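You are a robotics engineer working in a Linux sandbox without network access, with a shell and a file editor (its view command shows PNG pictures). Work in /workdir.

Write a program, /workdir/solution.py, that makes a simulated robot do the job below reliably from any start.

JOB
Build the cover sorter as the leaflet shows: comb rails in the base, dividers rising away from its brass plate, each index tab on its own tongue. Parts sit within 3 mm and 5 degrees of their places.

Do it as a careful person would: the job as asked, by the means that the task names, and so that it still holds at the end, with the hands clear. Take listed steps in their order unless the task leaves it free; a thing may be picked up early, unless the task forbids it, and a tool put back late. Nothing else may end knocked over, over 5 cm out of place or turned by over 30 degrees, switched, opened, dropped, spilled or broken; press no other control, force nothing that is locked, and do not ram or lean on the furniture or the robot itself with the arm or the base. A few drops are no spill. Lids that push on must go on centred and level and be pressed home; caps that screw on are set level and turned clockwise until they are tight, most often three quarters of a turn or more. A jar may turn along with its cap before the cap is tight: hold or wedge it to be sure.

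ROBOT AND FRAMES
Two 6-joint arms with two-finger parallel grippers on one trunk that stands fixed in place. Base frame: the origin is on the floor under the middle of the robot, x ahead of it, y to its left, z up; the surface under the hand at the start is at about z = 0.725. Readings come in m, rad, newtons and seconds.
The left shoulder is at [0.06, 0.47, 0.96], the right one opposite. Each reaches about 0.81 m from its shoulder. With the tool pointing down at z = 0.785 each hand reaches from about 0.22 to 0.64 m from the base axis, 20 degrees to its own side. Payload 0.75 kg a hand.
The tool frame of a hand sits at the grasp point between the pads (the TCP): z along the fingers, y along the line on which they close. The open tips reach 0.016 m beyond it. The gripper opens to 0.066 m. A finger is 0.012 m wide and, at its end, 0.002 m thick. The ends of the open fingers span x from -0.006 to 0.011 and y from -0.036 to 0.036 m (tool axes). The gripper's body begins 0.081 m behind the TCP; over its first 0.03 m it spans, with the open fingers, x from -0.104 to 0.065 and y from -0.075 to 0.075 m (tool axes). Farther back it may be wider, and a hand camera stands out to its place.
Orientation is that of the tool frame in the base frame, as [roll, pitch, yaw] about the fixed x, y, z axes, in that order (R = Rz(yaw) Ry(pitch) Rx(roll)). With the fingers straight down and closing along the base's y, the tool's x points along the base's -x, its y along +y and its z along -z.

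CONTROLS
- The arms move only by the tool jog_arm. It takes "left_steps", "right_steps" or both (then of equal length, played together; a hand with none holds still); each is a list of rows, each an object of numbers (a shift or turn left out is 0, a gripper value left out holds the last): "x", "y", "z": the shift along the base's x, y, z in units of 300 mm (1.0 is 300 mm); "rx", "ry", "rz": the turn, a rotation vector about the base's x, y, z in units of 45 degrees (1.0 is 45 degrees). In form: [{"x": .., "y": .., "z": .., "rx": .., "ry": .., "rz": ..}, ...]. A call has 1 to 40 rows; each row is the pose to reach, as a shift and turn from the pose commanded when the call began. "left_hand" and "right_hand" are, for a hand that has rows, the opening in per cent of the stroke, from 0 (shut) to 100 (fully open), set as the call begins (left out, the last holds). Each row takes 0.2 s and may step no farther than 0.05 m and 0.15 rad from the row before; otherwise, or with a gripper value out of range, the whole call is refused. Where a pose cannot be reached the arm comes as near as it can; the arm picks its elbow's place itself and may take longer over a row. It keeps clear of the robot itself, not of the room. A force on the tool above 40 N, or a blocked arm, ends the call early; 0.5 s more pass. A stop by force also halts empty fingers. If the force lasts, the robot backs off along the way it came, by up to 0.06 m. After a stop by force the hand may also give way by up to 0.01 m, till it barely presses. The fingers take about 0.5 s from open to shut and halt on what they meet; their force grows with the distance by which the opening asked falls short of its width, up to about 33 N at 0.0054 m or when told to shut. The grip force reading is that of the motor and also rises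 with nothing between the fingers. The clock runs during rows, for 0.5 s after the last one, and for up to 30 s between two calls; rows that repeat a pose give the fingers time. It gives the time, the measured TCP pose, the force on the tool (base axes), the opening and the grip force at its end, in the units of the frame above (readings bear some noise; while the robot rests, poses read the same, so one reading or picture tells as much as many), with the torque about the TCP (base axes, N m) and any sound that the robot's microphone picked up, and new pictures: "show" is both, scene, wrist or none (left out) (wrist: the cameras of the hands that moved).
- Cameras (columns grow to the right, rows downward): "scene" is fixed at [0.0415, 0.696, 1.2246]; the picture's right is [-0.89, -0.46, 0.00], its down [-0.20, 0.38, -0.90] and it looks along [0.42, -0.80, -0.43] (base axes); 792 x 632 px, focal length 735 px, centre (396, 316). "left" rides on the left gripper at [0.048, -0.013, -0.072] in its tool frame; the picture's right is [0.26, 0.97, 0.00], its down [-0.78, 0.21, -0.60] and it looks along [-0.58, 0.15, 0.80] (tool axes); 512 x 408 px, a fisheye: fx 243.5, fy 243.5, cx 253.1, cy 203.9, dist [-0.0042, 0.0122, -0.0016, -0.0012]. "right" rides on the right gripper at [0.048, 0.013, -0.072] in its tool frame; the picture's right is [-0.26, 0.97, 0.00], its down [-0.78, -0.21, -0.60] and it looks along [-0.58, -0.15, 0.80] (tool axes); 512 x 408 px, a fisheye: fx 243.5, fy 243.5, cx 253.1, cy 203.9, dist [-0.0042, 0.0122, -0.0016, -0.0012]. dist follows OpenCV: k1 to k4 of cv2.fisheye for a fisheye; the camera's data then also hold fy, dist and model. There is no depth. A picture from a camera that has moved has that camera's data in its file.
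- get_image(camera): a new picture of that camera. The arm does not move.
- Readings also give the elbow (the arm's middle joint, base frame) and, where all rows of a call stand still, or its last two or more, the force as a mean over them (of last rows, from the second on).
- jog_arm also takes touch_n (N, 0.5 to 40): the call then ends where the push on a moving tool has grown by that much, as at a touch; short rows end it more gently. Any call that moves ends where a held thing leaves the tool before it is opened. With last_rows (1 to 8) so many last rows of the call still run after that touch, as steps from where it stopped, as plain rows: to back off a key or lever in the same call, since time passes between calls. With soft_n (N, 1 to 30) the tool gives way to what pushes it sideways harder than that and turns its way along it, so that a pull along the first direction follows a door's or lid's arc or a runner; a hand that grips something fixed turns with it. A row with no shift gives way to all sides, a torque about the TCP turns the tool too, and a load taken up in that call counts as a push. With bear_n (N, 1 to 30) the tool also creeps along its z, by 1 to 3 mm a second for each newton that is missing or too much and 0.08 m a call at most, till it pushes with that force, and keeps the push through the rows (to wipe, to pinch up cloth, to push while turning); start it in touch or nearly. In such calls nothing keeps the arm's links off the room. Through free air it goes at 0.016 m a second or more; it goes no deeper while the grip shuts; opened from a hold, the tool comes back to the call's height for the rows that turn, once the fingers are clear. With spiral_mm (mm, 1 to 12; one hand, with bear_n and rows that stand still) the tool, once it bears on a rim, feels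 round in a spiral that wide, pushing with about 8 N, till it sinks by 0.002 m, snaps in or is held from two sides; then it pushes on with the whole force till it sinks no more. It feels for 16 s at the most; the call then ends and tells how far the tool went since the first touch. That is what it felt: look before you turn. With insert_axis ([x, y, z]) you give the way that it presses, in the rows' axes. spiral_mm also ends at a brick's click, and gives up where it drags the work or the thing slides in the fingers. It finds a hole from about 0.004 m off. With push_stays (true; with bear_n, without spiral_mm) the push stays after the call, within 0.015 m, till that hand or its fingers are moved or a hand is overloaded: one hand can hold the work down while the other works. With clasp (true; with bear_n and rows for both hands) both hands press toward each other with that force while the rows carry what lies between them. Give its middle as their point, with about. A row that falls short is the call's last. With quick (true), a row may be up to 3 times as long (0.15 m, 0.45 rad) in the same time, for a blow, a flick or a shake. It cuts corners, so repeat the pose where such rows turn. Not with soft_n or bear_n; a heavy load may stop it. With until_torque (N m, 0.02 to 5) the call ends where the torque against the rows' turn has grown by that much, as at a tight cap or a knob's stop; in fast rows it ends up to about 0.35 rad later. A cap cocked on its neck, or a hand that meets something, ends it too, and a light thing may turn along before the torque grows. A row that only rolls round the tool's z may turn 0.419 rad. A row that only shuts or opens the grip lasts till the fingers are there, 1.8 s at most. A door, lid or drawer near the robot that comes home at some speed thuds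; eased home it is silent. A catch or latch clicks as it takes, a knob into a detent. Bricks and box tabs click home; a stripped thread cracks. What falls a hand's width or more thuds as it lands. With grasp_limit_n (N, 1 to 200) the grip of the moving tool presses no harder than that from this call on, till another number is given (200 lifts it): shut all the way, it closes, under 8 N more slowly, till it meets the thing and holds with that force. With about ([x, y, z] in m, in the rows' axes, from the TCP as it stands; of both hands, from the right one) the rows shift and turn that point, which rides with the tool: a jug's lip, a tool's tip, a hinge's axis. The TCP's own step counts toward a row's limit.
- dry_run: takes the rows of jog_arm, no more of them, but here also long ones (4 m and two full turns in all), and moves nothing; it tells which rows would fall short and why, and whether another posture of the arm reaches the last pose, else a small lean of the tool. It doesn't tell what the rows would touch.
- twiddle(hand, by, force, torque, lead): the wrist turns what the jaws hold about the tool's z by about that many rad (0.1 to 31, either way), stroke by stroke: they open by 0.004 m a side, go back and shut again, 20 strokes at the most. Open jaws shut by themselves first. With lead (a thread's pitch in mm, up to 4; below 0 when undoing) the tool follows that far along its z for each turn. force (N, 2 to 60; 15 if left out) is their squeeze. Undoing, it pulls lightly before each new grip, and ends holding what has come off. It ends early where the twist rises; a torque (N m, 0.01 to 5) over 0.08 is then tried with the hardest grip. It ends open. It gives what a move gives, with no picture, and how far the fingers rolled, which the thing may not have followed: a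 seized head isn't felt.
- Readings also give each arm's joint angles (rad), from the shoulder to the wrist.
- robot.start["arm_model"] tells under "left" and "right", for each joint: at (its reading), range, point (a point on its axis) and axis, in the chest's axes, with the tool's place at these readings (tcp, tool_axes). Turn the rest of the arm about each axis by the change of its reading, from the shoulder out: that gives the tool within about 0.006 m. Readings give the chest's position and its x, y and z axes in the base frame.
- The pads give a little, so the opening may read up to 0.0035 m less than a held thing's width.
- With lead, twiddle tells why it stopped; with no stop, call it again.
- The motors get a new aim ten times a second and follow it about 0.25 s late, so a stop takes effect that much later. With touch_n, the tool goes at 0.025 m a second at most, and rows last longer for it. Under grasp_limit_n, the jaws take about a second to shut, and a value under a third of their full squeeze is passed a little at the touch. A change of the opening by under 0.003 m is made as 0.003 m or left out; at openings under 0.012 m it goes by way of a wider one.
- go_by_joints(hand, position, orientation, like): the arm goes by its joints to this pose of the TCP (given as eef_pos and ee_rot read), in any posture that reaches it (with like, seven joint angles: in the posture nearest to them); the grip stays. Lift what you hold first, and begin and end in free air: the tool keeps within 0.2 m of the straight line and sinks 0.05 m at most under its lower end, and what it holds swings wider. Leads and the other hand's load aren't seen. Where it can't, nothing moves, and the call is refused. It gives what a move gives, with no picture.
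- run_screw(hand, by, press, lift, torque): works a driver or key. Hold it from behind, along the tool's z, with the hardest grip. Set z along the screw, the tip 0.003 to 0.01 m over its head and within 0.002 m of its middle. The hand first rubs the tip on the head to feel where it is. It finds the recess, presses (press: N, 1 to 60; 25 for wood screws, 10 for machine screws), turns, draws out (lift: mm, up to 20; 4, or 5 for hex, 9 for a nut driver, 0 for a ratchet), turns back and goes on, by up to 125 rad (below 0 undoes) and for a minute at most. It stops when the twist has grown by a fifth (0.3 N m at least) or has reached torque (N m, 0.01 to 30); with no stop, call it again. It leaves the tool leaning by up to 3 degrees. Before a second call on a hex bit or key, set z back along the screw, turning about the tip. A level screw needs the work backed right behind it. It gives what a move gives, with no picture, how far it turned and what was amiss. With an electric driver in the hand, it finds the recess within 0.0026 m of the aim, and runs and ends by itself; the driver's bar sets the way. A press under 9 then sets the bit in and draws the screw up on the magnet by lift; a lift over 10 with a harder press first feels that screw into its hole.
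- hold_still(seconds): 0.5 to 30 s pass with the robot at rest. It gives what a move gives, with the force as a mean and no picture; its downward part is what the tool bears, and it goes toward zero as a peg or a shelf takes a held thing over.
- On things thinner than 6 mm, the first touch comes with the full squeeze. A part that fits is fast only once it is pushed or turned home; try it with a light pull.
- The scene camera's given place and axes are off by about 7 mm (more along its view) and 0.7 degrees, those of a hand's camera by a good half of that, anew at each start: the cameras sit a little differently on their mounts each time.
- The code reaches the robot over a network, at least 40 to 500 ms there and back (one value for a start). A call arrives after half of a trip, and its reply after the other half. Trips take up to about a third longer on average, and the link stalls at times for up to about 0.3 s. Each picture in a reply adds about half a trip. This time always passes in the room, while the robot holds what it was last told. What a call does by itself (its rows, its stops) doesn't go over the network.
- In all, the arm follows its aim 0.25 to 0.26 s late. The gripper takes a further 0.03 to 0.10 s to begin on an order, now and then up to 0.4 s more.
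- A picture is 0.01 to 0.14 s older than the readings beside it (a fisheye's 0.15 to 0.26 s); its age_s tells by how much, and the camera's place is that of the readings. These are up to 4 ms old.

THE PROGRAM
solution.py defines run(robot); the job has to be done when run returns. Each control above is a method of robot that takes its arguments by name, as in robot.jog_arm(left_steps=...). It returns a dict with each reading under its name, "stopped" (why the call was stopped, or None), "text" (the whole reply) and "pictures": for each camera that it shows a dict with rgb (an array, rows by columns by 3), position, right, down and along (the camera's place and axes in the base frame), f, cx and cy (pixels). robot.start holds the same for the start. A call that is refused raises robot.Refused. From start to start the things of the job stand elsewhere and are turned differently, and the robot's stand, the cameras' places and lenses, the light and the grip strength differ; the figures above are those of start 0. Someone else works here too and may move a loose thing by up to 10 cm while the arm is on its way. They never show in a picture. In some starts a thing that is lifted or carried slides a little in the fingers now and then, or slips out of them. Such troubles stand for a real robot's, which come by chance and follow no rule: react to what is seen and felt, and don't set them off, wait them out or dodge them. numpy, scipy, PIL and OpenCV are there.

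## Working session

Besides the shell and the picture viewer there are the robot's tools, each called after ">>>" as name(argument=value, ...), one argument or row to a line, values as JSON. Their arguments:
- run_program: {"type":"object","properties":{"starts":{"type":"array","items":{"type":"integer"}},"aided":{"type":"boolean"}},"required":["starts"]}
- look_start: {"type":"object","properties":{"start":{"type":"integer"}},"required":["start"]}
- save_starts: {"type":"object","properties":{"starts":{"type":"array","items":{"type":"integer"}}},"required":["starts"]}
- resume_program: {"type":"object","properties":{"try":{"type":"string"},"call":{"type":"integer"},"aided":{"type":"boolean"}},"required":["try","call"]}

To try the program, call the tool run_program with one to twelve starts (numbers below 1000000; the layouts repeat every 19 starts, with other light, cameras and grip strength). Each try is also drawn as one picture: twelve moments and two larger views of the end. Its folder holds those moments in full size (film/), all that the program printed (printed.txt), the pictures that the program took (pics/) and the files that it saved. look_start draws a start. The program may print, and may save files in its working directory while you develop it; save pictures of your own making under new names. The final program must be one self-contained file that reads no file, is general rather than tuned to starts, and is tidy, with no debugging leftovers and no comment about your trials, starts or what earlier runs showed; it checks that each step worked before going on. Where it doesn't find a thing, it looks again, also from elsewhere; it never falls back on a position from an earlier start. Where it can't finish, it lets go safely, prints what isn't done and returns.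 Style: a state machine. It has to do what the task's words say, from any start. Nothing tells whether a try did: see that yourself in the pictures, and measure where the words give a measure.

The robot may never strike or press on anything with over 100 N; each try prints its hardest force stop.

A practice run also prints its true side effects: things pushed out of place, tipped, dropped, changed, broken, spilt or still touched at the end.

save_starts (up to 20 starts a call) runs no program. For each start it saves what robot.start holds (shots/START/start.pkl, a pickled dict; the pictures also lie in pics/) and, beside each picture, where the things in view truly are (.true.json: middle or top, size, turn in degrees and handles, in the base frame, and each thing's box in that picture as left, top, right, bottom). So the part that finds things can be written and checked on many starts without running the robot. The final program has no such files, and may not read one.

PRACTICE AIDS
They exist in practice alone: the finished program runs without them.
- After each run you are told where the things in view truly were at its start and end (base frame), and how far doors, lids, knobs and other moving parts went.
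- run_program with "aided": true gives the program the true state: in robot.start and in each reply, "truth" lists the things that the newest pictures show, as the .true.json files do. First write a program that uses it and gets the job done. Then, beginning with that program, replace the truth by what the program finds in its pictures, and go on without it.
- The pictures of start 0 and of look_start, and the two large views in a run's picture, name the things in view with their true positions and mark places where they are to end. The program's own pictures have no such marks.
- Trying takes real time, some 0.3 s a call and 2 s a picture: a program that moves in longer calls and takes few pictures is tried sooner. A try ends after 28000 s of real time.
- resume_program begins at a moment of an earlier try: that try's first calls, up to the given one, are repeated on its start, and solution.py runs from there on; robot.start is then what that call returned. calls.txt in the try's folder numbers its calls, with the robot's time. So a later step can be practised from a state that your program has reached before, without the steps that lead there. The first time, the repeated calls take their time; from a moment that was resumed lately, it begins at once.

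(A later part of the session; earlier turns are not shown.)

```bash
cd /workdir && cat src/c_arms.py src/e_motion.py
```

```text
# --------------------------------------------------------------------------------------
# Arms. Joint vectors are (waist, shoulder, elbow, forearm roll, wrist pitch, wrist roll);
# the kinematics take one vector or a whole array of them.
# --------------------------------------------------------------------------------------
JOINTS = [0, 1, 3, 4, 5, 6]
JOINT_AXES = (2, 1, 1, 0, 1, 0)
JOINT_ZEROS = np.array([0, 0, -np.pi / 2, 0, 0, 0])
LINKS = np.array([(0, 0, 0), (0.05955, 0, 0.3), (0.3, 0, 0), (0, 0, 0), (0, 0, 0), (0.2, 0, 0)])
UPPER_ARM, FOREARM, HAND_LENGTH = np.linalg.norm(LINKS[[1, 2, 5]], axis=1)
LIMIT_MARGINS = np.array([0.06, 0.015, 0.06, 0.06, 0.06, 0.06])
FULL_OPENING = 0.066
TOOL_IN_WRIST = np.array([[0, 0, 1], [0, 1, 0], [-1, 0, 0]], float)

# One finger, with y measured outward from its pad: two convex pieces, and its straight edges,
# each with the side from which it is seen.
FINGER_PIECES = (
    np.array([(8.6, 0, 16), (8.2, 2, 16), (-1.7, 0, 16), (-1.7, 2, 16), (18, 6, -37), (18, 24, -33),
              (-28, 7.2, -56), (-14, 24, -35)]) / 1000,
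    np.array([(18, 6, -37), (18, 26, -34), (25, 7, -43), (25, 28, -43), (28.5, 7, -50), (28.5, 30, -50),
              (27, 7, -58), (27, 31, -58), (-28, 7.2, -56), (-21, 8, -80), (18, 8, -80), (18, 38, -80),
              (-21, 38, -80)]) / 1000,
)
FINGER_EDGES = np.array([
    [(8.6, 3.0, 13.5), (14.9, 17.1, -18.3), (1, 0, 0)],
    [(9.1, 0.2, 13.0), (14.2, 3.5, -16.0), (1, 0, 0)],
    [(-2.9, 0.3, 12.1), (-22.6, 5.7, -41.7), (0, -1, 0)],
    [(7.0, -0.1, 15.6), (0.0, -0.1, 15.7), (0, -1, 0)],
]) / 1000
# The gripper's bar, its fisheye, the mount opposite, and its motor.
HAND_BOXES = np.array([
    [(-30, -75, -111), (30, 75, -81)], [(30, -32, -115), (66, 32, -62)],
    [(-106, -23, -135), (-30, 23, -81)], [(-35, -45, -230), (35, 45, -111)],
]) / 1000
# The controller keeps balls round the hand (x, y, z, radius) off a box round the robot's stand (front, side, top).
HAND_BALLS = np.array([(0, 0, 0, 30), (-61, 0, -134, 66), (0, 25, -15, 31), (0, -25, -15, 31), (-20, 0, -87, 85)]) / 1000
STAND = (0.168, 0.246, 0.826)


def room_to_stand(tools):
    centres = transform_by_each(tools.reshape(-1, 4, 4), HAND_BALLS[:, :3])
    outside = np.linalg.norm(np.maximum(np.abs(centres) - STAND, 0), axis=2)
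    return (outside - HAND_BALLS[:, 3] - 0.015).min(axis=1).reshape(tools.shape[:-2])


def hand_points(opening):
    """Points on a hand, each with the room that it needs."""
    tip, root = FINGER_PIECES[0][:4], FINGER_PIECES[0][4:]
    tip, root = np.r_[tip, [(tip[1] + tip[3]) / 2]], np.r_[root, [(root[1] + root[3]) / 2]]
    finger = np.concatenate([tip + part * (root - tip) for part in np.linspace(0, 1, 13)] + [FINGER_PIECES[1]])
    finger = finger + EY * opening / 2
    groups = [(finger, 0.001), (finger * (1, -1, 1), 0.001), (np.outer((-0.14, -0.17, -0.2, -0.23), EZ), 0.05)]
    for low, high in HAND_BOXES[:3]:
        axes = [np.linspace(a, b, 2 + int((b - a) / 0.016)) for a, b in zip(low, high)]
        points = np.stack(np.meshgrid(*axes), axis=-1).reshape(-1, 3)
        groups.append((points[((points[:, :2] == high[:2]).any(axis=1)) | (points[:, :2] == low[:2]).any(axis=1)
                              | (points[:, 2] == high[2])], 0.007))
    return np.concatenate([np.c_[points, np.full(len(points), room)] for points, room in groups])


def finger_pieces(opening):
    return [(piece + EY * opening / 2) * (1, side, 1) for side in (-1, 1) for piece in FINGER_PIECES]


def finger_shape(opening):
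    shape = Shape()
    for side in (-1, 1):
        for start, end, normal in (FINGER_EDGES + np.outer((1, 1, 0), EY * opening / 2)) * (1, side, 1):
            shape.add_edge(start, end, normal, normal)
    return shape.finish()


def axis_rotation(axis, angles):
    """Rotation matrices about x, y or z (0, 1, 2)."""
    a, b = (axis + 1) % 3, (axis + 2) % 3
    matrix = np.zeros(np.shape(angles) + (3, 3))
    matrix[..., axis, axis] = 1
    matrix[..., a, a] = matrix[..., b, b] = np.cos(angles)
    matrix[..., b, a] = np.sin(angles)
    matrix[..., a, b] = -matrix[..., b, a]
    return matrix


def tool_pose(position, heading, lean=0.0):
    """A tool that points down with its camera side toward a heading, then leans its tips that way."""
    return pose(position, axis_rotation(2, heading) @ axis_rotation(1, -lean) @ np.diag((1.0, -1.0, -1.0)))


class Arm:
    """One arm's kinematics and its latest readings."""

    def __init__(self, name, start):
        self.name = name
        model = start["arm_model"][name]
        self.limits = np.array(model["range"])[JOINTS]
        self.shoulder = np.add(start["chest position"], model["point"][1])
        self.side = np.sign(self.shoulder[1])
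        mirror = model["axis"][0][2]
        self.signs = np.array([mirror, 1, 1, mirror, 1, mirror])
        self.read(start)

    def chain(self, joints):
        """The tool's pose, and each joint's axis and a point on it."""
        shape = np.shape(joints)[:-1]
        tool, axes, points = np.zeros(shape + (4, 4)), np.empty(shape + (6, 3)), np.empty(shape + (6, 3))
        frame, place = np.eye(3), self.shoulder
        for k, axis in enumerate(JOINT_AXES):
            frame = frame @ axis_rotation(axis, joints[..., k] + JOINT_ZEROS[k])
            axes[..., k, :], points[..., k, :] = frame[..., axis], place
            place = place + frame @ LINKS[k]
        tool[..., :3, :3], tool[..., :3, 3], tool[..., 3, 3] = frame @ TOOL_IN_WRIST, place, 1
        return tool, axes, points

    def forward(self, joints):
        return self.chain(joints)[0]

    def wrist(self, tool):
        """From the shoulder to the wrist."""
        return tool[..., :3, 3] - HAND_LENGTH * tool[..., :3, 2] - self.shoulder

    def solve(self, tool):
        """The joints for a tool pose, with the elbow up; out of reach, the arm points at it."""
        wrist = self.wrist(tool)
        span = np.linalg.norm(wrist, axis=-1)
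        joints = np.empty(np.shape(span) + (6,))
        joints[..., 0] = np.arctan2(wrist[..., 1], wrist[..., 0])
        dip = -np.arcsin(wrist[..., 2] / span)
        upper, fore = (np.arccos(np.clip((a * a + span * span - b * b) / (2 * a * span), -1, 1))
                       for a, b in ((UPPER_ARM, FOREARM), (FOREARM, UPPER_ARM)))
        joints[..., 1] = dip - upper + np.arctan2(LINKS[1, 2], LINKS[1, 0])
        joints[..., 2] = dip + fore - joints[..., 1] - JOINT_ZEROS[2]
        forearm = axis_rotation(2, joints[..., 0]) @ axis_rotation(1, dip + fore)
        rest = np.swapaxes(forearm, -1, -2) @ tool[..., :3, :3] @ TOOL_IN_WRIST.T
        joints[..., 3] = np.arctan2(rest[..., 1, 0], -rest[..., 2, 0])
        joints[..., 4] = np.arccos(np.clip(rest[..., 0, 0], -1, 1))
        joints[..., 5] = np.arctan2(rest[..., 0, 1], rest[..., 0, 2])
        return joints

    def leeway(self, joints, tools=None):
        """How far (rad) the joints are from a limit, a stretched elbow, a straight wrist or the robot's stand."""
        bend = joints[..., 2] + JOINT_ZEROS[2] + np.arctan2(LINKS[1, 2], LINKS[1, 0])
        to_limits = np.minimum(joints - self.limits[:, 0], self.limits[:, 1] - joints) - LIMIT_MARGINS
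        to_stand = 8 * room_to_stand(self.forward(joints) if tools is None else tools)
        return np.min([to_limits.min(axis=-1), bend - 0.36, 2.4 - bend, joints[..., 4] - 0.25,
                       2.0 - np.abs(joints[..., 3]), to_stand], axis=0)

    def mismatch(self, joints, target):
        """How far a pose is from the tool at these joints, and the Jacobian there."""
        tool, axes, points = self.chain(joints)
        error = np.r_[target[:3, 3] - tool[:3, 3], rotation_vector(target[:3, :3] @ tool[:3, :3].T)]
        return error, np.r_[np.cross(axes, tool[:3, 3] - points).T, axes.T]

    def loads(self, joints):
        """Roughly, the torque that the arm's own weight puts on each joint."""
        tool, axes, points = self.chain(joints)
        hand = tool[..., :3, 3] - 0.11 * tool[..., :3, 2] - 0.01 * tool[..., :3, 0]
        loads = np.zeros(np.shape(joints))
        for last, mass, place in ((2, 0.6, points[..., 2, :]), (3, 0.5, points[..., 3, :]), (5, 0.9, hand)):
            levers = np.cross(axes, place[..., None, :] - points)[..., 2]
            loads[..., :last] -= 9.81 * mass * levers[..., :last]
        return loads

    def read(self, reply):
        """Take in a reply's readings; the joint angles are sharpened with the tool's pose."""
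        joints = np.array(reply[self.name + "_joint angles"])[JOINTS] * self.signs
        tool = pose(reply[self.name + "_eef_pos"], Rotation.from_euler("xyz", reply[self.name + "_ee_rot"]).as_matrix())
        error, jacobian = self.mismatch(joints, tool)
        weighted = jacobian.T * np.repeat((1 / 0.00015, 1 / 0.0007), 3) ** 2
        self.joints = joints + np.linalg.solve(weighted @ jacobian + np.eye(6) / 0.0006 ** 2, weighted @ error)
        self.opening = reply[self.name + "_grip_width"]
        self.force = np.array(reply[self.name + "_wrist_force"])


# --------------------------------------------------------------------------------------
# Motion. A joint rests within a band round its aim; the aim is led by that much.
# --------------------------------------------------------------------------------------
SAG_UNLOADED = np.array([0, 0.005, 0, 0, -0.001, 0])
SAG_PER_LOAD = np.array([0, 0.0024, 0.0017, 0, 0.009, 0])
BAND_UNLOADED = np.array([0.0022, 0.0056, 0.003, 0.0025, 0.003, 0.0025])
BAND_PER_LOAD = np.array([0, 0.0018, 0.001, 0, 0.003, 0])
LONGEST_SPAN = 0.602
JOINT_STEPS = np.array([0.05, 0.055, 0.08, 0.12, 0.11, 0.13])


class Drive:
    """Moves one arm through jog_arm and keeps track of what was commanded."""

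    def __init__(self, robot, arm, listener):
        self.robot, self.arm, self.listener = robot, arm, listener
        self.command = arm.forward(arm.joints)
        self.in_step = False
        self.trim = np.zeros((2, 6))
        self.last_run = np.zeros(6)

    def aim(self):
        return self.arm.solve(self.command)

    def band(self, joints):
        """The leads with which the joints slide backward and forward."""
        loads = self.arm.loads(joints)
        sag, width = SAG_UNLOADED + SAG_PER_LOAD * loads, BAND_UNLOADED + BAND_PER_LOAD * np.abs(loads)
        return self.trim[0] - sag - width, self.trim[1] - sag + width

    def get_in_step(self):
        """Make the commanded pose a known one; only in free air."""
        target = self.arm.forward(self.arm.joints + np.mean(self.band(self.arm.joints), axis=0))
        like = np.insert(self.arm.joints * self.arm.signs, 2, 0)
        self.listener(self.robot.go_by_joints(
            hand=self.arm.name, position=target[:3, 3].tolist(), like=like.tolist(),
            orientation=Rotation.from_matrix(target[:3, :3]).as_euler("xyz").tolist()))
        self.command, self.in_step = target, True

    def send(self, aims, hold=1, opening=None, show=None):
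        """Command these joint vectors one after the other. Returns the reply of the last call."""
        poses, last = [], self.command
        for target in self.arm.forward(np.array(aims)):
            wrist = self.arm.wrist(target)
            target[:3, 3] -= wrist * max(0, 1 - LONGEST_SPAN / np.linalg.norm(wrist))
            poses += between(last, target, 0.045, 0.14)
            last = target
        poses += [last] * hold
        while poses:
            count = next((k for k, target in enumerate(poses[:40]) if turn_between(self.command, target) > 2.8), 40)
            batch, poses = poses[:count], poses[count:]
            arguments = {self.arm.name + "_steps": [self._row(target) for target in batch]}
            if opening is not None:
                arguments[self.arm.name + "_hand"] = float(np.clip(100 * opening / FULL_OPENING, 0, 100))
            if show and not poses:
                arguments["show"] = show
            reply = self.robot.jog_arm(**arguments)
            self.command = batch[-1]
            self.listener(reply)
            if reply["stopped"] or "out of reach" in reply["text"]:
                self.command, self.in_step = self.arm.forward(self.arm.joints), False
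                break
        return reply

    def _row(self, target):
        shift = (target[:3, 3] - self.command[:3, 3]) / 0.3
        turn = rotation_vector(target[:3, :3] @ self.command[:3, :3].T) / (np.pi / 4)
        return dict(zip(("x", "y", "z", "rx", "ry", "rz"), np.r_[shift, turn].tolist()))

    def follow(self, path, steady=False, **options):
        """Lead the joints along a path of readings.

        A steady move carries on with the leads that the last one left, so pushes add up;
        any other starts afresh, and learns from where the joints come to rest.
        """
        first, last, aims, run = self.arm.joints, self.arm.joints, [], np.zeros(6)
        backward, forward = self.band(last)
        share = (self.aim() - last - backward) / (forward - backward)
        least, most = 0, 1
        if steady:
            least = np.where(self.last_run < -0.001, share, np.minimum(0, share))
            most = np.where(self.last_run > 0.001, share, np.maximum(1, share))
        for joints in path:
            step, last = joints - last, joints
            run = np.where(step * run < 0, 0, run) + step
            share = np.clip(share + step / 0.003, np.minimum(least, most), np.maximum(least, most))
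            backward, forward = self.band(joints)
            aims.append(joints + backward + share * (forward - backward))
        reply = self.send(aims, **options)
        self.last_run = np.where((self.arm.joints - first) * run > 0, self.arm.joints - first, 0)
        if self.in_step and not steady:
            miss = np.clip(last - self.arm.joints, -0.006, 0.006)
            self.trim += 0.15 * miss * np.array([run < -0.015, run > 0.015])
        return reply

    def back_off(self, shift, **options):
        """Shift the tool, whether or not the commanded pose is known."""
        self.send([self.arm.solve(pose(shift) @ self.command)], **options)

    def relax(self, **options):
        """Aim at where the arm is, so that it presses on nothing."""
        self.last_run = np.zeros(6)
        return self.send([self.arm.joints + np.mean(self.band(self.arm.joints), axis=0)], **options)
```

```bash
cd /workdir && cat src/d_world.py
```

```text
# --------------------------------------------------------------------------------------
# The world: one Kalman filter over the arms' errors and the poses of all things
# --------------------------------------------------------------------------------------
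OFFSET_SPREAD = (0.025, 0.018, 0.02, 0.055, 0.035, 0.045)
SAG_SPREAD = (1e-6, 0.0015, 0.001, 0.012, 0.02, 1e-6)
PLAY_SPREAD = np.array((0.0012, 0.0015, 0.0012, 0.003, 0.003, 0.002))
READING_SPREAD = 0.0004
MOUNT_SPREAD = (0.0035, 0.0035, 0.0045, 0.004, 0.004, 0.004)
TRIPOD_SPREAD = (0.005, 0.005, 0.009, 0.009, 0.009, 0.009)
FEWEST_POINTS = 9


def on_table(shift, turn):
    """The spreads of a thing that stands on the table."""
    return (shift, shift, 1e-4, 5e-4, 5e-4, turn)


class Body:
    """A frame that rides on a parent (a hand, another body or the room), maybe with a shape."""

    def __init__(self, name, shape, local, parent, slots):
        self.name, self.shape, self.local, self.parent, self.slots = name, shape, local, parent, slots
        self.present = False

    def pose(self):
        return self.local if self.parent is None else self.parent.pose() @ self.local

    def twists(self, size):
        """How each entry of the filter's state moves this body."""
        twists = np.zeros((6, size)) if self.parent is None else self.parent.twists(size)
        twists[:, self.slots] += frame_twists(self.pose())
        return twists

    def shift(self, change):
        self.local = self.local @ nudge(change[self.slots])

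    def root(self):
        return self.parent.root() if isinstance(self.parent, Body) else self

    def rides_on(self, frame):
        return self is frame or isinstance(self.parent, Body) and self.parent.rides_on(frame)


class Hand:
    """Where a tool truly is: the arm's readings plus each joint's offset, sag and play."""

    def __init__(self, arm, slots):
        self.arm, self.name, self.slots = arm, arm.name, slots
        self.local = np.zeros(18)
        self.camera = self.fingers = self.drive = None
        self.take_reading()

    def take_reading(self):
        self.joints = self.arm.joints
        self.loads = self.arm.loads(self.joints)
        self._chain = (None, None)

    def error(self, joints=None):
        """True minus read joint angles, here or at other joint angles."""
        loads = self.loads if joints is None else self.arm.loads(joints)
        return self.local[:6] + self.local[6:12] * loads + self.local[12:]

    def joints_for(self, tools):
        """The readings at which the tool truly has these poses."""
        joints = self.arm.solve(tools)
        return joints - self.error(joints - self.error())

    def poses_at(self, joints):
        return self.arm.forward(joints + self.error(joints))

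    def chain(self):
        if self._chain[0] is not self.local:
            self._chain = (self.local, self.arm.chain(self.joints + self.error()))
        return self._chain[1]

    def pose(self):
        return self.chain()[0]

    def pieces(self):
        """Convex pieces that cover the hand and its arm, in the room."""
        tool, _, points = self.chain()
        boxes = [np.array(list(product(*box.T))) for box in HAND_BOXES]
        cube = np.array(list(product((-0.04, 0.04), repeat=3)))
        return ([transform(tool, piece) for piece in finger_pieces(self.arm.opening) + boxes]
                + [np.r_[a + cube, b + cube] for a, b in zip(points[1:3], points[2:4])])

    def twists(self, size):
        _, axes, points = self.chain()
        joint_twists = np.r_[np.cross(points, axes).T, axes.T]
        twists = np.zeros((6, size))
        twists[:, self.slots] = np.hstack([joint_twists, joint_twists * self.loads, joint_twists])
        return twists

    def shift(self, change):
        self.local = self.local + change[self.slots]


class Sighting:
    """The edge points of some bodies that a camera ought to see, and where in the picture."""

    def __init__(self, picture, camera, bodies, hiders, spacing=3.0):
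        self.picture, self.camera, self.bodies = picture, camera, bodies
        eye = camera.pose()
        found = [np.zeros((0, 7))]
        for number, body in enumerate(bodies):
            shape, place = body.shape, body.pose()
            seen_from = inverse(eye) @ place
            to_eye = inverse(seen_from)[:3, 3] - shape.points
            chosen = np.flatnonzero(((to_eye * shape.normals_a).sum(axis=1) > 0) | ((to_eye * shape.normals_b).sum(axis=1) > 0))
            pixels = picture.project(transform(seen_from, shape.points[chosen]))
            further = picture.project(transform(seen_from, shape.points[chosen] + 1e-4 * shape.directions[chosen]))
            apart = np.linalg.norm(further - pixels, axis=1) / 1e-4 * shape.strides[chosen]
            chosen = chosen[(apart >= spacing) & (picture.lookup(picture.usable, pixels) > 0)]
            found.append(np.c_[transform(place, shape.points[chosen]), shape.directions[chosen] @ place[:3, :3].T,
                               np.full(len(chosen), number)])
        found = np.concatenate(found)
        for hider in hiders:
            into = inverse(hider.pose())
            found = found[~hider.shape.hides(transform(into, eye[:3, 3]), transform(into, found[:, :3]))]
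        self.owner = found[:, 6].astype(int)
        self.agreement = np.zeros(len(found))
        self.local = np.zeros((len(found), 3))
        self.local_directions = np.zeros((len(found), 3))
        for number, body in enumerate(bodies):
            mine, place = self.owner == number, body.pose()
            self.local[mine] = transform(inverse(place), found[mine, :3])
            self.local_directions[mine] = found[mine, 3:6] @ place[:3, :3]
        self.refresh()

    def refresh(self):
        """Project the points anew, and find how world twists move their pixels."""
        points, directions = np.zeros_like(self.local), np.zeros_like(self.local)
        for number, body in enumerate(self.bodies):
            mine, place = self.owner == number, body.pose()
            points[mine] = transform(place, self.local[mine])
            directions[mine] = self.local_directions[mine] @ place[:3, :3].T
        into = inverse(self.camera.pose())
        self.pixels = self.picture.project(transform(into, points))
        slopes = np.stack([self.picture.project(transform(into, points + 1e-5 * axis)) - self.pixels
                           for axis in np.eye(3)], axis=2) / 1e-5
        tangents = np.einsum("nij,nj->ni", slopes, directions)
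        self.normals = tangents[:, ::-1] * (-1, 1) / (np.linalg.norm(tangents, axis=1, keepdims=True) + 1e-9)
        self.flow = np.concatenate([slopes, np.cross(points[:, None], slopes)], axis=2)

    def measure(self, reach, size):
        """How far off each point's edge is found, how clear it is, and how the filter's state moves the point."""
        self.refresh()
        wrenches, eye = np.einsum("ni,nij->nj", self.normals, self.flow), self.camera.twists(size)
        jacobian = np.zeros((len(wrenches), size))
        for number, body in enumerate(self.bodies):
            jacobian[self.owner == number] = wrenches[self.owner == number] @ (body.twists(size) - eye)
        return *self.picture.find_edges(self.pixels, self.normals, reach), jacobian

    def crowded(self):
        """Points with another edge so close beside them that the two blur into one."""
        crowded = np.zeros(len(self.pixels), bool)
        if len(self.pixels) > 1:
            a, b = cKDTree(self.pixels).query_pairs(3.6, output_type="ndarray").T
            beside = np.abs(((self.pixels[a] - self.pixels[b]) * self.normals[a]).sum(axis=1))
            parallel = np.abs((self.normals[a] * self.normals[b]).sum(axis=1)) > 0.9
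            close = parallel & (beside > 0.3) & (beside < 2.4)
            crowded[a[close]] = crowded[b[close]] = True
        return crowded


class World:
    def __init__(self, arms):
        self.covariance = np.zeros((0, 0))
        self.frames = []
        self.random = np.random.default_rng(0)
        self.hands = {}
        for name, arm in arms.items():
            hand = Hand(arm, self._allot(np.r_[OFFSET_SPREAD, SAG_SPREAD, PLAY_SPREAD]))
            self.frames.append(hand)
            self.hands[name] = hand
            self.impose(hand, None, arm.forward(arm.joints), (0.004, 0.004, 0.005, 1, 1, 1))

    def _allot(self, spreads):
        size = len(self.covariance)
        self.covariance = np.pad(self.covariance, (0, len(spreads)))
        self.covariance[size:, size:] = np.diag(np.square(spreads))
        return slice(size, size + len(spreads))

    def add(self, name, shape, local, parent, spreads):
        body = Body(name, shape, local, parent, self._allot(spreads))
        self.frames.append(body)
        return body

    def solids(self):
        return [frame for frame in self.frames if isinstance(frame, Body) and frame.present and frame.root().present]

    def twists(self, frame):
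        return frame.twists(len(self.covariance))

    def loosen(self, body, spreads):
        """The body may have moved by about this much, in its own axes."""
        self.covariance[body.slots, body.slots] += np.diag(np.square(spreads))

    def put(self, body, local, parent, spreads):
        """Forget what was known of a body and set it down anew."""
        body.local, body.parent = local, parent
        self.covariance[body.slots] = 0
        self.covariance[:, body.slots] = 0
        self.loosen(body, spreads)

    def attach(self, body, parent):
        """From now on the body rides on another parent; it stays where it is."""
        place, moved_by = body.pose(), self.twists(body)
        if parent is not None:
            moved_by -= self.twists(parent)
        change = np.eye(len(self.covariance))
        change[body.slots] = np.linalg.solve(frame_twists(place), moved_by)
        self.covariance = change @ self.covariance @ change.T
        body.local, body.parent = place if parent is None else inverse(parent.pose()) @ place, parent

    def turn_frame(self, body, turn):
        """Describe a body that is the same after a turn by the turned frame."""
        change = np.eye(len(self.covariance))
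        change[body.slots, body.slots] = np.kron(np.eye(2), turn[:3, :3].T)
        body.local, self.covariance = body.local @ turn, change @ self.covariance @ change.T

    def _own_moves(self, frame, relative_to):
        moved_by = self.twists(frame) - (0 if relative_to is None else self.twists(relative_to))
        return np.linalg.solve(frame_twists(frame.pose()), moved_by)

    def spread(self, frame, relative_to=None):
        """How well a frame's pose is known, in its own axes."""
        moved_by = self._own_moves(frame, relative_to)
        return np.sqrt(np.diag(moved_by @ self.covariance @ moved_by.T))

    def impose(self, frame, relative_to, local, spreads):
        """Learn that a frame has this pose relative to another one (or the room), within these spreads."""
        off = inverse(frame.pose()) @ (local if relative_to is None else relative_to.pose() @ local)
        moved_by = self._own_moves(frame, relative_to)
        shared = moved_by @ self.covariance
        gain = np.linalg.solve(shared @ moved_by.T + np.diag(np.square(spreads)), shared).T
        self.restore(self.snapshot(), gain @ np.r_[off[:3, 3], rotation_vector(off)])
        self.covariance -= gain @ shared

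    def take_readings(self):
        """A joint's play is partly forgotten as the arm moves."""
        for hand in self.hands.values():
            kept = np.exp(-np.abs(hand.arm.joints - hand.joints).max() / 0.3)
            play = slice(hand.slots.stop - 6, hand.slots.stop)
            hand.local = hand.local * np.r_[np.ones(12), np.full(6, kept)]
            self.covariance[play] *= kept
            self.covariance[:, play] *= kept
            self.covariance[play, play] += np.diag((1 - kept ** 2) * PLAY_SPREAD ** 2)
            hand.take_reading()

    def snapshot(self):
        return [frame.local for frame in self.frames], self.covariance.copy()

    def restore(self, snapshot, change=None):
        """Go back to a snapshot, and then on by a change of the state."""
        for frame, local in zip(self.frames, snapshot[0]):
            frame.local = local
            if change is not None:
                frame.shift(change)
        self.covariance = snapshot[1].copy()

    def _sight(self, views, bodies):
        sightings = [Sighting(picture, camera, bodies, self.solids()) for picture, camera in views]
        return [sighting for sighting in sightings if len(sighting.pixels) >= FEWEST_POINTS]

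    def _search(self, sightings):
        """The change of the state, within what is unknown, that lays the edges of one rigid piece on the pictures'."""
        moved_by = np.vstack([self.twists(sighting.bodies[0]) - self.twists(sighting.camera) for sighting in sightings])
        values, vectors = np.linalg.eigh(moved_by @ self.covariance @ moved_by.T)
        spreads = np.sqrt(np.maximum(values, 1e-16))
        picks = [self.random.permutation(len(sighting.pixels))[:130] for sighting in sightings]
        flows = [sighting.flow[some] @ root
                 for sighting, some, root in zip(sightings, picks, np.split(vectors * spreads, len(sightings)))]
        stacked = np.concatenate(flows)
        _, sizes, directions = np.linalg.svd(stacked.reshape(-1, len(values)) / np.sqrt(len(stacked)), full_matrices=False)
        sizes, directions = sizes[:6], directions[:6]
        if sizes[0] < 0.6:
            return np.zeros(len(self.covariance))
        guesses = np.r_[np.zeros((1, 6)), 1.3 * self.random.standard_normal((int(min(3000, 60 + 25 * sizes[0] ** 2)), 6))]
        blur = max(1.0, sizes[0] / 4)
        while True:
            distance = np.hstack([
                sighting.picture.edge_distance(sighting.pixels[some] + np.tensordot(guesses @ directions, flow, (1, 2)),
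                                               sighting.normals[some]) for sighting, some, flow in zip(sightings, picks, flows)])
            score = np.exp(-0.5 * (distance / blur) ** 2).mean(axis=1) - 0.006 * (guesses ** 2).sum(axis=1)
            guesses = guesses[np.argsort(-score)[:max(6, len(guesses) // 25)]]
            if blur < 0.8:
                break
            steps = self.random.standard_normal((len(guesses) * 20, 6)) * np.minimum(0.7, 0.7 * blur / sizes)
            guesses = np.r_[guesses, np.repeat(guesses, 20, axis=0) + steps]
            blur *= 0.75
        return self.covariance @ moved_by.T @ (vectors / spreads) @ (guesses[0] @ directions)

    def _refine(self, sightings, prior, change, reaches):
        """Gauss-Newton on the edges, from a change of the prior. Returns the final change; the world is left there."""
        trust = np.concatenate([np.where(sighting.crowded(), 0.1, 1.0) / sighting.picture.spread ** 2 for sighting in sightings])
        prior_information = np.linalg.inv(prior[1])
        for reach in reaches:
            self.restore(prior, change)
            offset, clarity, jacobian = (np.concatenate(column) for column in
                                         zip(*[sighting.measure(reach, len(change)) for sighting in sightings]))
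            step = np.zeros(len(change))
            for scale in (0.6 * reach, 0.4 * reach):
                weight = trust * clarity / (1 + ((offset - jacobian @ step) / scale) ** 2) ** 2
                information = prior_information + jacobian.T @ (weight[:, None] * jacobian)
                step = np.linalg.solve(information, jacobian.T @ (weight * offset) - prior_information @ change)
            change = change + step
        self.restore(prior, change)
        covariance = np.linalg.inv(information)
        self.covariance = (covariance + covariance.T) / 2
        agreement = (np.abs(offset - jacobian @ step) < 1.0) * np.minimum(1, 2 * clarity)
        for sighting, part in zip(sightings, np.split(agreement, np.cumsum([len(sighting.pixels) for sighting in sightings]))):
            sighting.agreement = part
        return change

    def _fit(self, views, piece):
        """Fit some bodies as one piece. Returns the change of the state and the sightings."""
        prior, change = self.snapshot(), np.zeros(len(self.covariance))
        sightings = self._sight(views, piece)
        if sightings:
            change = self._search(sightings)
            self.restore(prior, change)
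            sightings = self._sight(views, piece)
        return self._refine(sightings, prior, change, (3, 2, 2)) if sightings else change, sightings

    def _likeliest_fit(self, views, piece, frame, spreads):
        """Fit a piece as it stands and as if a frame had moved; that is believed only on clear evidence."""
        prior, best = self.snapshot(), None
        for scale in (0, 1, 2.5)[:1 if spreads is None else 3]:
            self.restore(prior)
            slack = scale * np.array(spreads or np.zeros(6))
            self.loosen(frame, slack)
            change, sightings = self._fit(views, piece)
            evidence = sum((sighting.agreement - 0.4).sum() for sighting in sightings)
            doubt = 5 + 0.04 * min(400, sum(len(sighting.pixels) for sighting in sightings))
            if best is None or evidence > best[0] + doubt:
                best = (evidence, change, sightings, slack, self.snapshot())
        self.restore(best[-1])
        return best[1:4]

    def observe(self, views, bodies, doubts=None, least=0.5):
        """Fit the bodies, one after the other and then together, to some pictures, and learn from that.

        A view is a picture and its camera. Doubts tell how far some frames may have moved unnoticed;
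        such a frame is fitted in one piece with all that rides on it (a camera, with all that it sees).
        Returns for each body the share of its edges that were found in the best view, and the number of points there.
        """
        for hand in self.hands.values():
            play = slice(hand.slots.stop - 6, hand.slots.stop)
            self.covariance[play, play] += np.eye(6) * READING_SPREAD ** 2
        doubts, before, total = doubts or {}, self.snapshot(), np.zeros(len(self.covariance))
        pieces = {frame: [body for body in self.solids() if frame.shape is None or body.rides_on(frame)] for frame in doubts}
        order = sorted({*bodies, *doubts}, key=lambda frame: (
            0 if frame not in doubts else -1 if len(pieces[frame]) > 1 else 1, frame.slots.start))
        report, matched = {}, {picture: [] for picture, _ in views}
        for frame in order:
            prior = self.snapshot()
            change, sightings, slack = self._likeliest_fit(views, pieces.get(frame, [frame]), frame, doubts.get(frame))
            fits = [(sighting.agreement.sum() / (len(sighting.pixels) + 2), len(sighting.pixels)) for sighting in sightings]
            report[frame] = max(fits, default=(0.0, 0))
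            if report[frame][0] < least:
                self.restore(prior)
                continue
            total += change
            before[1][frame.slots, frame.slots] += np.diag(slack ** 2)
            for sighting, (share, _) in zip(sightings, fits):
                if share >= least and frame.shape is not None:
                    matched[sighting.picture].append(frame)
        sightings = [sighting for view in views for sighting in self._sight([view], matched[view[0]]) if len(order) > 1]
        if sightings:
            self._refine(sightings, before, total, (2, 2))
        return report
```

```bash
cd /workdir && cat src/f_finding.py src/j_scout.py
```

```text
# --------------------------------------------------------------------------------------
# Finding things: templates are slid and turned over a grid that covers the table
# --------------------------------------------------------------------------------------
CELL = 0.003
GRID = np.dstack(np.meshgrid(np.arange(0.12, 0.84, CELL), np.arange(-0.57, 0.63, CELL), indexing="ij"))


def grid_at(height):
    return np.dstack([GRID, np.full(GRID.shape[:2], TABLE_Z + height)])


def grid_lookup(values, points):
    cells = np.rint((points[..., :2] - GRID[0, 0]) / CELL).astype(int)
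    return values[np.clip(cells[..., 0], 0, len(GRID) - 1), np.clip(cells[..., 1], 0, GRID.shape[1] - 1)]


class Template:
    """Points on the top edges of a thing that stands on the table, and groups of points of known colour."""

    def __init__(self, placed_shapes, spacing, probes, blur):
        edges = []
        for shape, local in placed_shapes:
            on_top = (shape.normals_a[:, 2] > 0.9) & (shape.strides >= spacing)
            on_top &= shape.points[:, 2] > shape.bounds[1, 2] - 0.011
            edges.append(np.c_[transform(local, shape.points[on_top]), shape.directions[on_top] @ local[:3, :3].T])
        edges = np.concatenate(edges)
        self.edges = [(edge[:3], np.arctan2(edge[4], edge[3])) for edge in edges]
        self.probes, self.blur = probes, blur
        self.room = 0.8 * placed_shapes[0][0].bounds[1, :2].min()


class Overview:
    """Some pictures, laid over the grid at any height; where known things stand, nothing else is sought."""

    UNSEEN = 0.3

    def __init__(self, pictures, known=()):
        self.pictures, self.known = pictures, known
        self.room = np.min([np.ones(GRID.shape[:2])] + [
            body.shape.distance(transform(inverse(body.pose()), grid_at(0.015)), 0.1) for body in known], axis=0)
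        self.maps = {}

    def _blend(self, height, fits):
        """The mean over the pictures, the sharper ones counting more, of some measures of the cells' pixels."""
        points, total, weight = grid_at(height), 0.01 * self.UNSEEN, np.full(GRID.shape[:2], 0.01)
        for picture in self.pictures:
            pixels, seen = picture.view(points, self.known)
            along_x, along_y = np.gradient(pixels, axis=(0, 1))
            sharpness = np.abs(along_x[..., 0] * along_y[..., 1] - along_x[..., 1] * along_y[..., 0])
            seen &= sharpness > 0.8
            values = fits(picture, pixels[seen], along_x[seen], along_y[seen])
            layers = np.zeros((len(values), *seen.shape), np.float32)
            layers[:, seen] = values * sharpness[seen]
            total, weight = total + layers, weight + seen * sharpness
        return (total / weight).astype(np.float32)

    def colour_map(self, height, colour):
        key = (round(height, 3), colour)
        if key not in self.maps:
            self.maps[key] = self._blend(key[0], lambda picture, pixels, *_: [picture.likeness(colour, pixels)])[0]
        return self.maps[key]

    def edge_map(self, height, angle, blur):
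        """How well each cell fits an edge that runs at about this angle."""
        def fits(picture, pixels, along_x, along_y):
            tangents = [np.cos(turn) * along_x + np.sin(turn) * along_y for turn in np.arange(8) * np.pi / 8]
            return [np.exp(-0.5 * (picture.edge_distance(pixels, tangent[:, ::-1] * (-1, 1)) / blur) ** 2) for tangent in tangents]

        key = (round(height, 3), blur)
        if key not in self.maps:
            self.maps[key] = self._blend(key[0], fits)
        return self.maps[key][int(np.rint(angle * 8 / np.pi)) % 8]

    def match(self, template, yaws, count):
        """The best few places of a template, each with its score from 0 to 1."""
        rows, columns = GRID.shape[:2]
        scores = np.zeros((len(yaws), rows, columns), np.float32)
        for score, yaw in zip(scores, yaws):
            turn = rotation(EZ * yaw)
            edges = [(point, self.edge_map(point[2], angle + yaw, template.blur)) for point, angle in template.edges]
            colours = [[(point, self.colour_map(point[2], colour)) for point in points] for colour, points in template.probes.items()]
            score += self.room > template.room
            for group in [edges] + colours:
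                total = np.zeros_like(score)
                for point, values in group:
                    i, j = np.rint((turn @ point)[:2] / CELL).astype(int)
                    total[max(0, -i):rows - max(0, i), max(0, -j):columns - max(0, j)] += \
                        values[max(0, i):rows - max(0, -i), max(0, j):columns - max(0, -j)]
                score *= total / len(group)
        found = []
        for _ in range(count):
            k, i, j = np.unravel_index(scores.argmax(), scores.shape)
            found.append((scores[k, i, j] ** (1 / (1 + len(template.probes))), upright(*GRID[i, j], TABLE_Z, yaws[k])))
            scores[np.abs(wrap(yaws - yaws[k])) < 0.5, max(0, i - 4):i + 5, max(0, j - 4):j + 5] = 0
        return found


def piece_template(placed_shapes, colour):
    """A board, with the plates of a colour that stand in it."""
    (board, _), *plates = placed_shapes
    tops = [transform(local, (x, 0, shape.boxes[0, 1, 2])) for shape, local in plates for x in (np.arange(6) - 2.5) * SLOT_PITCH]
    bare = [(x, y, 1) * board.bounds[1] for x in (-0.7, 0, 0.7) for y in (-0.8, 0, 0.8)]
    return Template(placed_shapes, 0.016, {colour: tops or bare}, 3.0)


def tab_template(shape, colour):
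    top = [(x, 0, TAB_SIZE[2]) for x in (-0.012, -0.006, 0, 0.006, 0.012)]
    around = [(0.03 * np.cos(angle), 0.022 * np.sin(angle), 0) for angle in np.arange(8) * np.pi / 4]
    return Template([(shape, np.eye(4))], 0.004, {colour: top, "table": around}, 1.5)


def square(size):
    return np.ones((size, size), np.uint8)


class Tabletop:
    """What pictures tell of the table apart from the kit: its front edge, free room and clutter.

    Clutter is taken to be the taller the broader it is. White is sunlit table, unless it adjoins broad clutter.
    """

    def __init__(self, pictures, solids):
        points = grid_at(0.0)
        seen, green, white, plain = np.zeros((4, *GRID.shape[:2]))
        for picture in pictures:
            pixels, in_view = picture.view(points, solids)
            in_view &= np.linalg.norm(points - picture.eye[:3, 3], axis=2) < 0.62
            colours = picture.lookup(picture.smooth, pixels)
            bleached = (colours.min(axis=2) > GLARE - 35) & (colours[..., 1] < colours[..., ::2].max(axis=2) + 4)
            seen += in_view
            green += in_view & ~bleached & (picture.likeness("table", pixels) > 0.3)
            white += in_view & bleached
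            plain += in_view & (picture.lookup(picture.edge_distances().min(axis=0), pixels) > 2.5)
        green, bare, plain, seen = green > 0.4 * seen, green + white > 0.4 * seen, plain > 0.4 * seen, seen > 0
        self.edge = GRID[np.argmax(green.sum(axis=1) > 0.3 * green.sum(axis=1).max()), 0, 0]
        under_kit = np.any([body.shape.distance(transform(inverse(body.pose()), points), 0.02) < 0.02
                            for body in solids], axis=0)
        on_table = GRID[..., 0] > self.edge + 0.01
        clutter, rough, other = (cv2.morphologyEx((seen & on_table & ~under_kit & ~kind).astype(np.uint8), cv2.MORPH_OPEN, square(4))
                                 for kind in (bare, plain, green))
        broad = cv2.morphologyEx(cv2.morphologyEx(clutter, cv2.MORPH_CLOSE, square(15)), cv2.MORPH_OPEN, square(12))
        clutter |= other & cv2.dilate(broad, square(41))
        inside = CELL * cv2.distanceTransform(cv2.morphologyEx(clutter, cv2.MORPH_CLOSE, square(9)), cv2.DIST_L2, 3)
        heights = cv2.dilate(np.where(inside > 0, np.minimum(0.02 + 2 * inside, 0.28), 0), square(5))
        behind_tall_things = np.maximum.accumulate(heights * (heights > 0.14), axis=0)
        self.heights = TABLE_Z + np.maximum(heights, behind_tall_things)
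        free = on_table & (seen | under_kit) & (clutter | rough == 0)
        self.room = CELL * cv2.distanceTransform(free.astype(np.uint8), cv2.DIST_L2, 3)


# --------------------------------------------------------------------------------------
# Scouting: pictures from above, and the kit found in them
# --------------------------------------------------------------------------------------
# Where each hand looks from: x, y, z, and the heading and lean of the tool in degrees.
LOOKOUTS = {
    "left": ((0.34, 0.06, 1.04, 180, -8), (0.27, 0.12, 1.02, 180, 5), (0.42, 0.16, 1.03, 180, -20),
             (0.48, 0.32, 1.03, 180, -20), (0.38, 0.36, 1.03, 180, -5)),
    "right": ((0.36, -0.10, 1.06, 180, -8), (0.38, -0.26, 1.08, 180, -8), (0.42, -0.26, 1.08, 90, 0)),
}
GOOD_FIT = 0.62
BRASS_HALF_WIDTH = 0.03


class Scout:
    def __init__(self, station, kit):
        self.station, self.world, self.kit = station, station.world, kit
        self.shots = []
        self.rounds = 0

    def survey(self):
        """Take new pictures of the table, each round from somewhat other places."""
        self.shots = []
        for hand in self.station.hands:
            if self.station.held_by(hand):
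                continue
            self.station.make_way_for(hand)
            for *place, heading, lean in LOOKOUTS[hand.name]:
                x, y, turn = self.world.random.uniform(-1, 1, 3) * min(self.rounds, 1)
                tool = tool_pose(place + 0.03 * np.array((x, y, 0)), np.radians(heading + 25 * turn), np.radians(lean))
                if hand.arm.leeway(hand.arm.solve(tool)) > 0:
                    self.station.travel(hand, tool, opening=FULL_OPENING)
                    self.shots.append(self.station.shoot(hand))
        self.rounds += 1

    def _best_shots(self, body, count):
        """The shots that show the most of a body's edges."""
        def shown(shot):
            picture = shot.placed()
            pixels, seen = picture.view(transform(body.pose(), body.shape.points[::8]))
            return seen.sum() / np.linalg.norm(body.pose()[:3, 3] - picture.eye[:3, 3])

        return sorted(self.shots, key=shown, reverse=True)[:count]

    def review(self, bodies):
        """What has been found tells more exactly from where each picture was taken."""
        for shot in self._best_shots(bodies[0], len(self.shots)):
            self.station.study([shot], [body for body in self.station.nearby(shot) if body.root() in bodies])

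    def _fit(self, body, shots, doubt=None):
        """The share of the edges of a body, and of what rides on it, that these shots bear out."""
        shares, counts = np.array([self.station.study([shot], [], {body: doubt}, 0.4)[body] for shot in shots]).T
        return shares @ counts / max(counts.sum(), 1)

    def _still_there(self, body):
        return body.present and self._settle(body, [partial(self._fit, body, self._best_shots(body, 3), NUDGED)])

    def _settle(self, body, trials):
        """Keep the best of some trials, each of which sets a body down and returns how well it fits."""
        before, was_present, best = self.world.snapshot(), body.present, (GOOD_FIT, None)
        body.present = True
        for trial in trials:
            best = max(best, (trial(), self.world.snapshot()), key=lambda outcome: outcome[0])
            self.world.restore(before)
        self.world.restore(best[1] or before)
        body.present = was_present or best[1] is not None
        return best[1] is not None

    def _try_at(self, body, place, spreads):
        self.world.put(body, place, None, spreads)
        return self._fit(body, self._best_shots(body, 3))

    def _try_base_in(self, shot, place):
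        """The place is trusted as the camera saw it, wherever that camera truly was."""
        base = self.kit.base
        with self.station.back_at(shot):
            self.world.put(base, inverse(shot.picture.eye) @ place, shot.camera, (0.012, 0.012, 0.04, 0.1, 0.1, 0.06))
            self.world.attach(base, None)
        self.world.impose(base, None, upright(*base.pose()[:2, 3], TABLE_Z, yaw_of(base.pose())), on_table(1, 1))
        return self._fit(base, [shot] + [other for other in self._best_shots(base, 3) if other is not shot][:2])

    def find_base(self):
        """A base that was known before is taken to have turned by less than a quarter turn."""
        base, found = self.kit.base, []
        if not self._still_there(base):
            template, yaws = self.kit.template(base), yaw_of(base.pose()) + np.arange(-np.pi / 2, np.pi / 2, 0.05)
            for shot in self.shots:
                found += [(score, shot, place) for score, place in Overview([shot.placed()]).match(template, yaws, 2)]
            found.sort(key=lambda match: -match[0])
            if not self._settle(base, [partial(self._try_base_in, shot, place) for _, shot, place in found[:5]]):
                return False
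        self.review([base])
        return True

    def _brass(self, shots, side):
        """The evidence that the middle of the base's front or back is yellower and brighter than its flanks."""
        along = np.linspace(-0.09, 0.09, 61)
        middle, flanks = np.abs(along) < BRASS_HALF_WIDTH - 0.006, np.abs(along) > BRASS_HALF_WIDTH + 0.012
        face = np.array([(x, side * (BASE_SIZE[1] / 2 + 0.001), z) for z in (0.006, 0.012) for x in along])
        plainest, evidence = 0.0, 0.0
        for shot in shots:
            picture = shot.placed()
            pixels, seen = picture.view(transform(self.kit.base.pose(), face), self.world.solids())
            on_plate, beside = seen & np.tile(middle, 2), seen & np.tile(flanks, 2)
            run, rise = pixels[31] - pixels[29], pixels[91] - pixels[30]
            height = abs(np.linalg.det((run, rise))) / (np.linalg.norm(run) + 1e-9)
            if on_plate.sum() > 10 and beside.sum() > 10 and height > plainest:
                shine = picture.lookup(picture.tints(), pixels) @ (-0.5, -1) + 0.5 * np.log(picture.lookup(picture.smooth, pixels)[:, 1] + 8)
                contrast, expected = np.median(shine[on_plate]) - np.median(shine[beside]), min(0.5, 0.17 * height)
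                plainest, evidence = height, (contrast - expected / 2) * expected / 0.1 ** 2
        return evidence

    def find_front(self):
        """Turn the base's frame so that the brass plate is at its front; look closer till that is plain."""
        base, shots, looks = self.kit.base, list(self.shots), Counter()
        while True:
            evidence = {side: self._brass(shots, side) for side in (-1, 1)}
            if abs(evidence[-1] - evidence[1]) > 10 or sum(looks.values()) == 4:
                break
            side = min(evidence, key=lambda side: (looks[side], side * base.pose()[0, 1]))
            looks[side] += 1
            hand, tool = self.station.planner.viewpoint(
                self.station.hands, transform(base.pose(), (0, side * (BASE_SIZE[1] / 2 + 0.002), BASE_SIZE[2] / 2)),
                base.pose()[:3, :3] @ (0, side, 0.9))
            if hand is not None:
                self.station.make_way_for(hand)
                self.station.travel(hand, tool)
                shots.append(self.station.look(hand))
        if evidence[1] > evidence[-1]:
            self.world.turn_frame(base, EITHER_WAY[1])
        return abs(evidence[-1] - evidence[1]) > 4

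    def _overview(self, sought):
        return Overview([shot.placed() for shot in self.shots], [body for body in self.world.solids() if not body.rides_on(sought)])

    def find_rack(self, rack):
        if self._still_there(rack):
            return True
        matches = self._overview(rack).match(self.kit.template(rack), np.arange(0, 2 * np.pi, 0.05), 8)
        return self._settle(rack, [partial(self._try_at, rack, place, on_table(0.005, 0.04)) for _, place in matches])

    def _colour_of(self, body):
        """The colour that a block's faces show."""
        points, normals = body.shape.face_points()
        votes = Counter()
        for shot in self._best_shots(body, 3):
            picture, placed = shot.placed(), transform(body.pose(), points)
            pixels, seen = picture.view(placed, self.world.solids())
            to_eye = transform(inverse(body.pose()), picture.eye[:3, 3]) - points
            weights = seen * np.maximum(0, (to_eye * normals).sum(axis=1)) / np.linalg.norm(to_eye, axis=1) ** 3
            votes.update({colour: weights @ picture.likeness(colour, pixels) for colour in TINTS})
        return max(votes, key=votes.get)

    def _try_tab_at(self, tab, place):
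        return self._try_at(tab.body, place, on_table(0.003, 0.15)) * (self._colour_of(tab.body) == tab.colour)

    def find_tab(self, tab):
        if self._still_there(tab.body):
            return True
        matches = self._overview(tab.body).match(tab_template(tab.body.shape, tab.colour), np.arange(0, np.pi, 0.15), 6)
        found = self._settle(tab.body, [partial(self._try_tab_at, tab, place) for score, place in matches if score > matches[0][0] - 0.2])
        if found:
            tab.place = Place(None, tab.body.pose())
        return found

    def _try_in(self, part, place, turn):
        self.kit.rest(part, place, IN_SEAT, turn)
        return self._fit(part.body, self._best_shots(part.body, 3), IN_SEAT)

    def find_in(self, part, place):
        """A part that left the fingers may have dropped into a seat."""
        self.world.put(part.body, place.local, place.parent, IN_SEAT)
        found = self._settle(part.body, [partial(self._try_in, part, place, turn) for turn in EITHER_WAY])
        part.place, part.body.present = place if found else None, found
        return found
```

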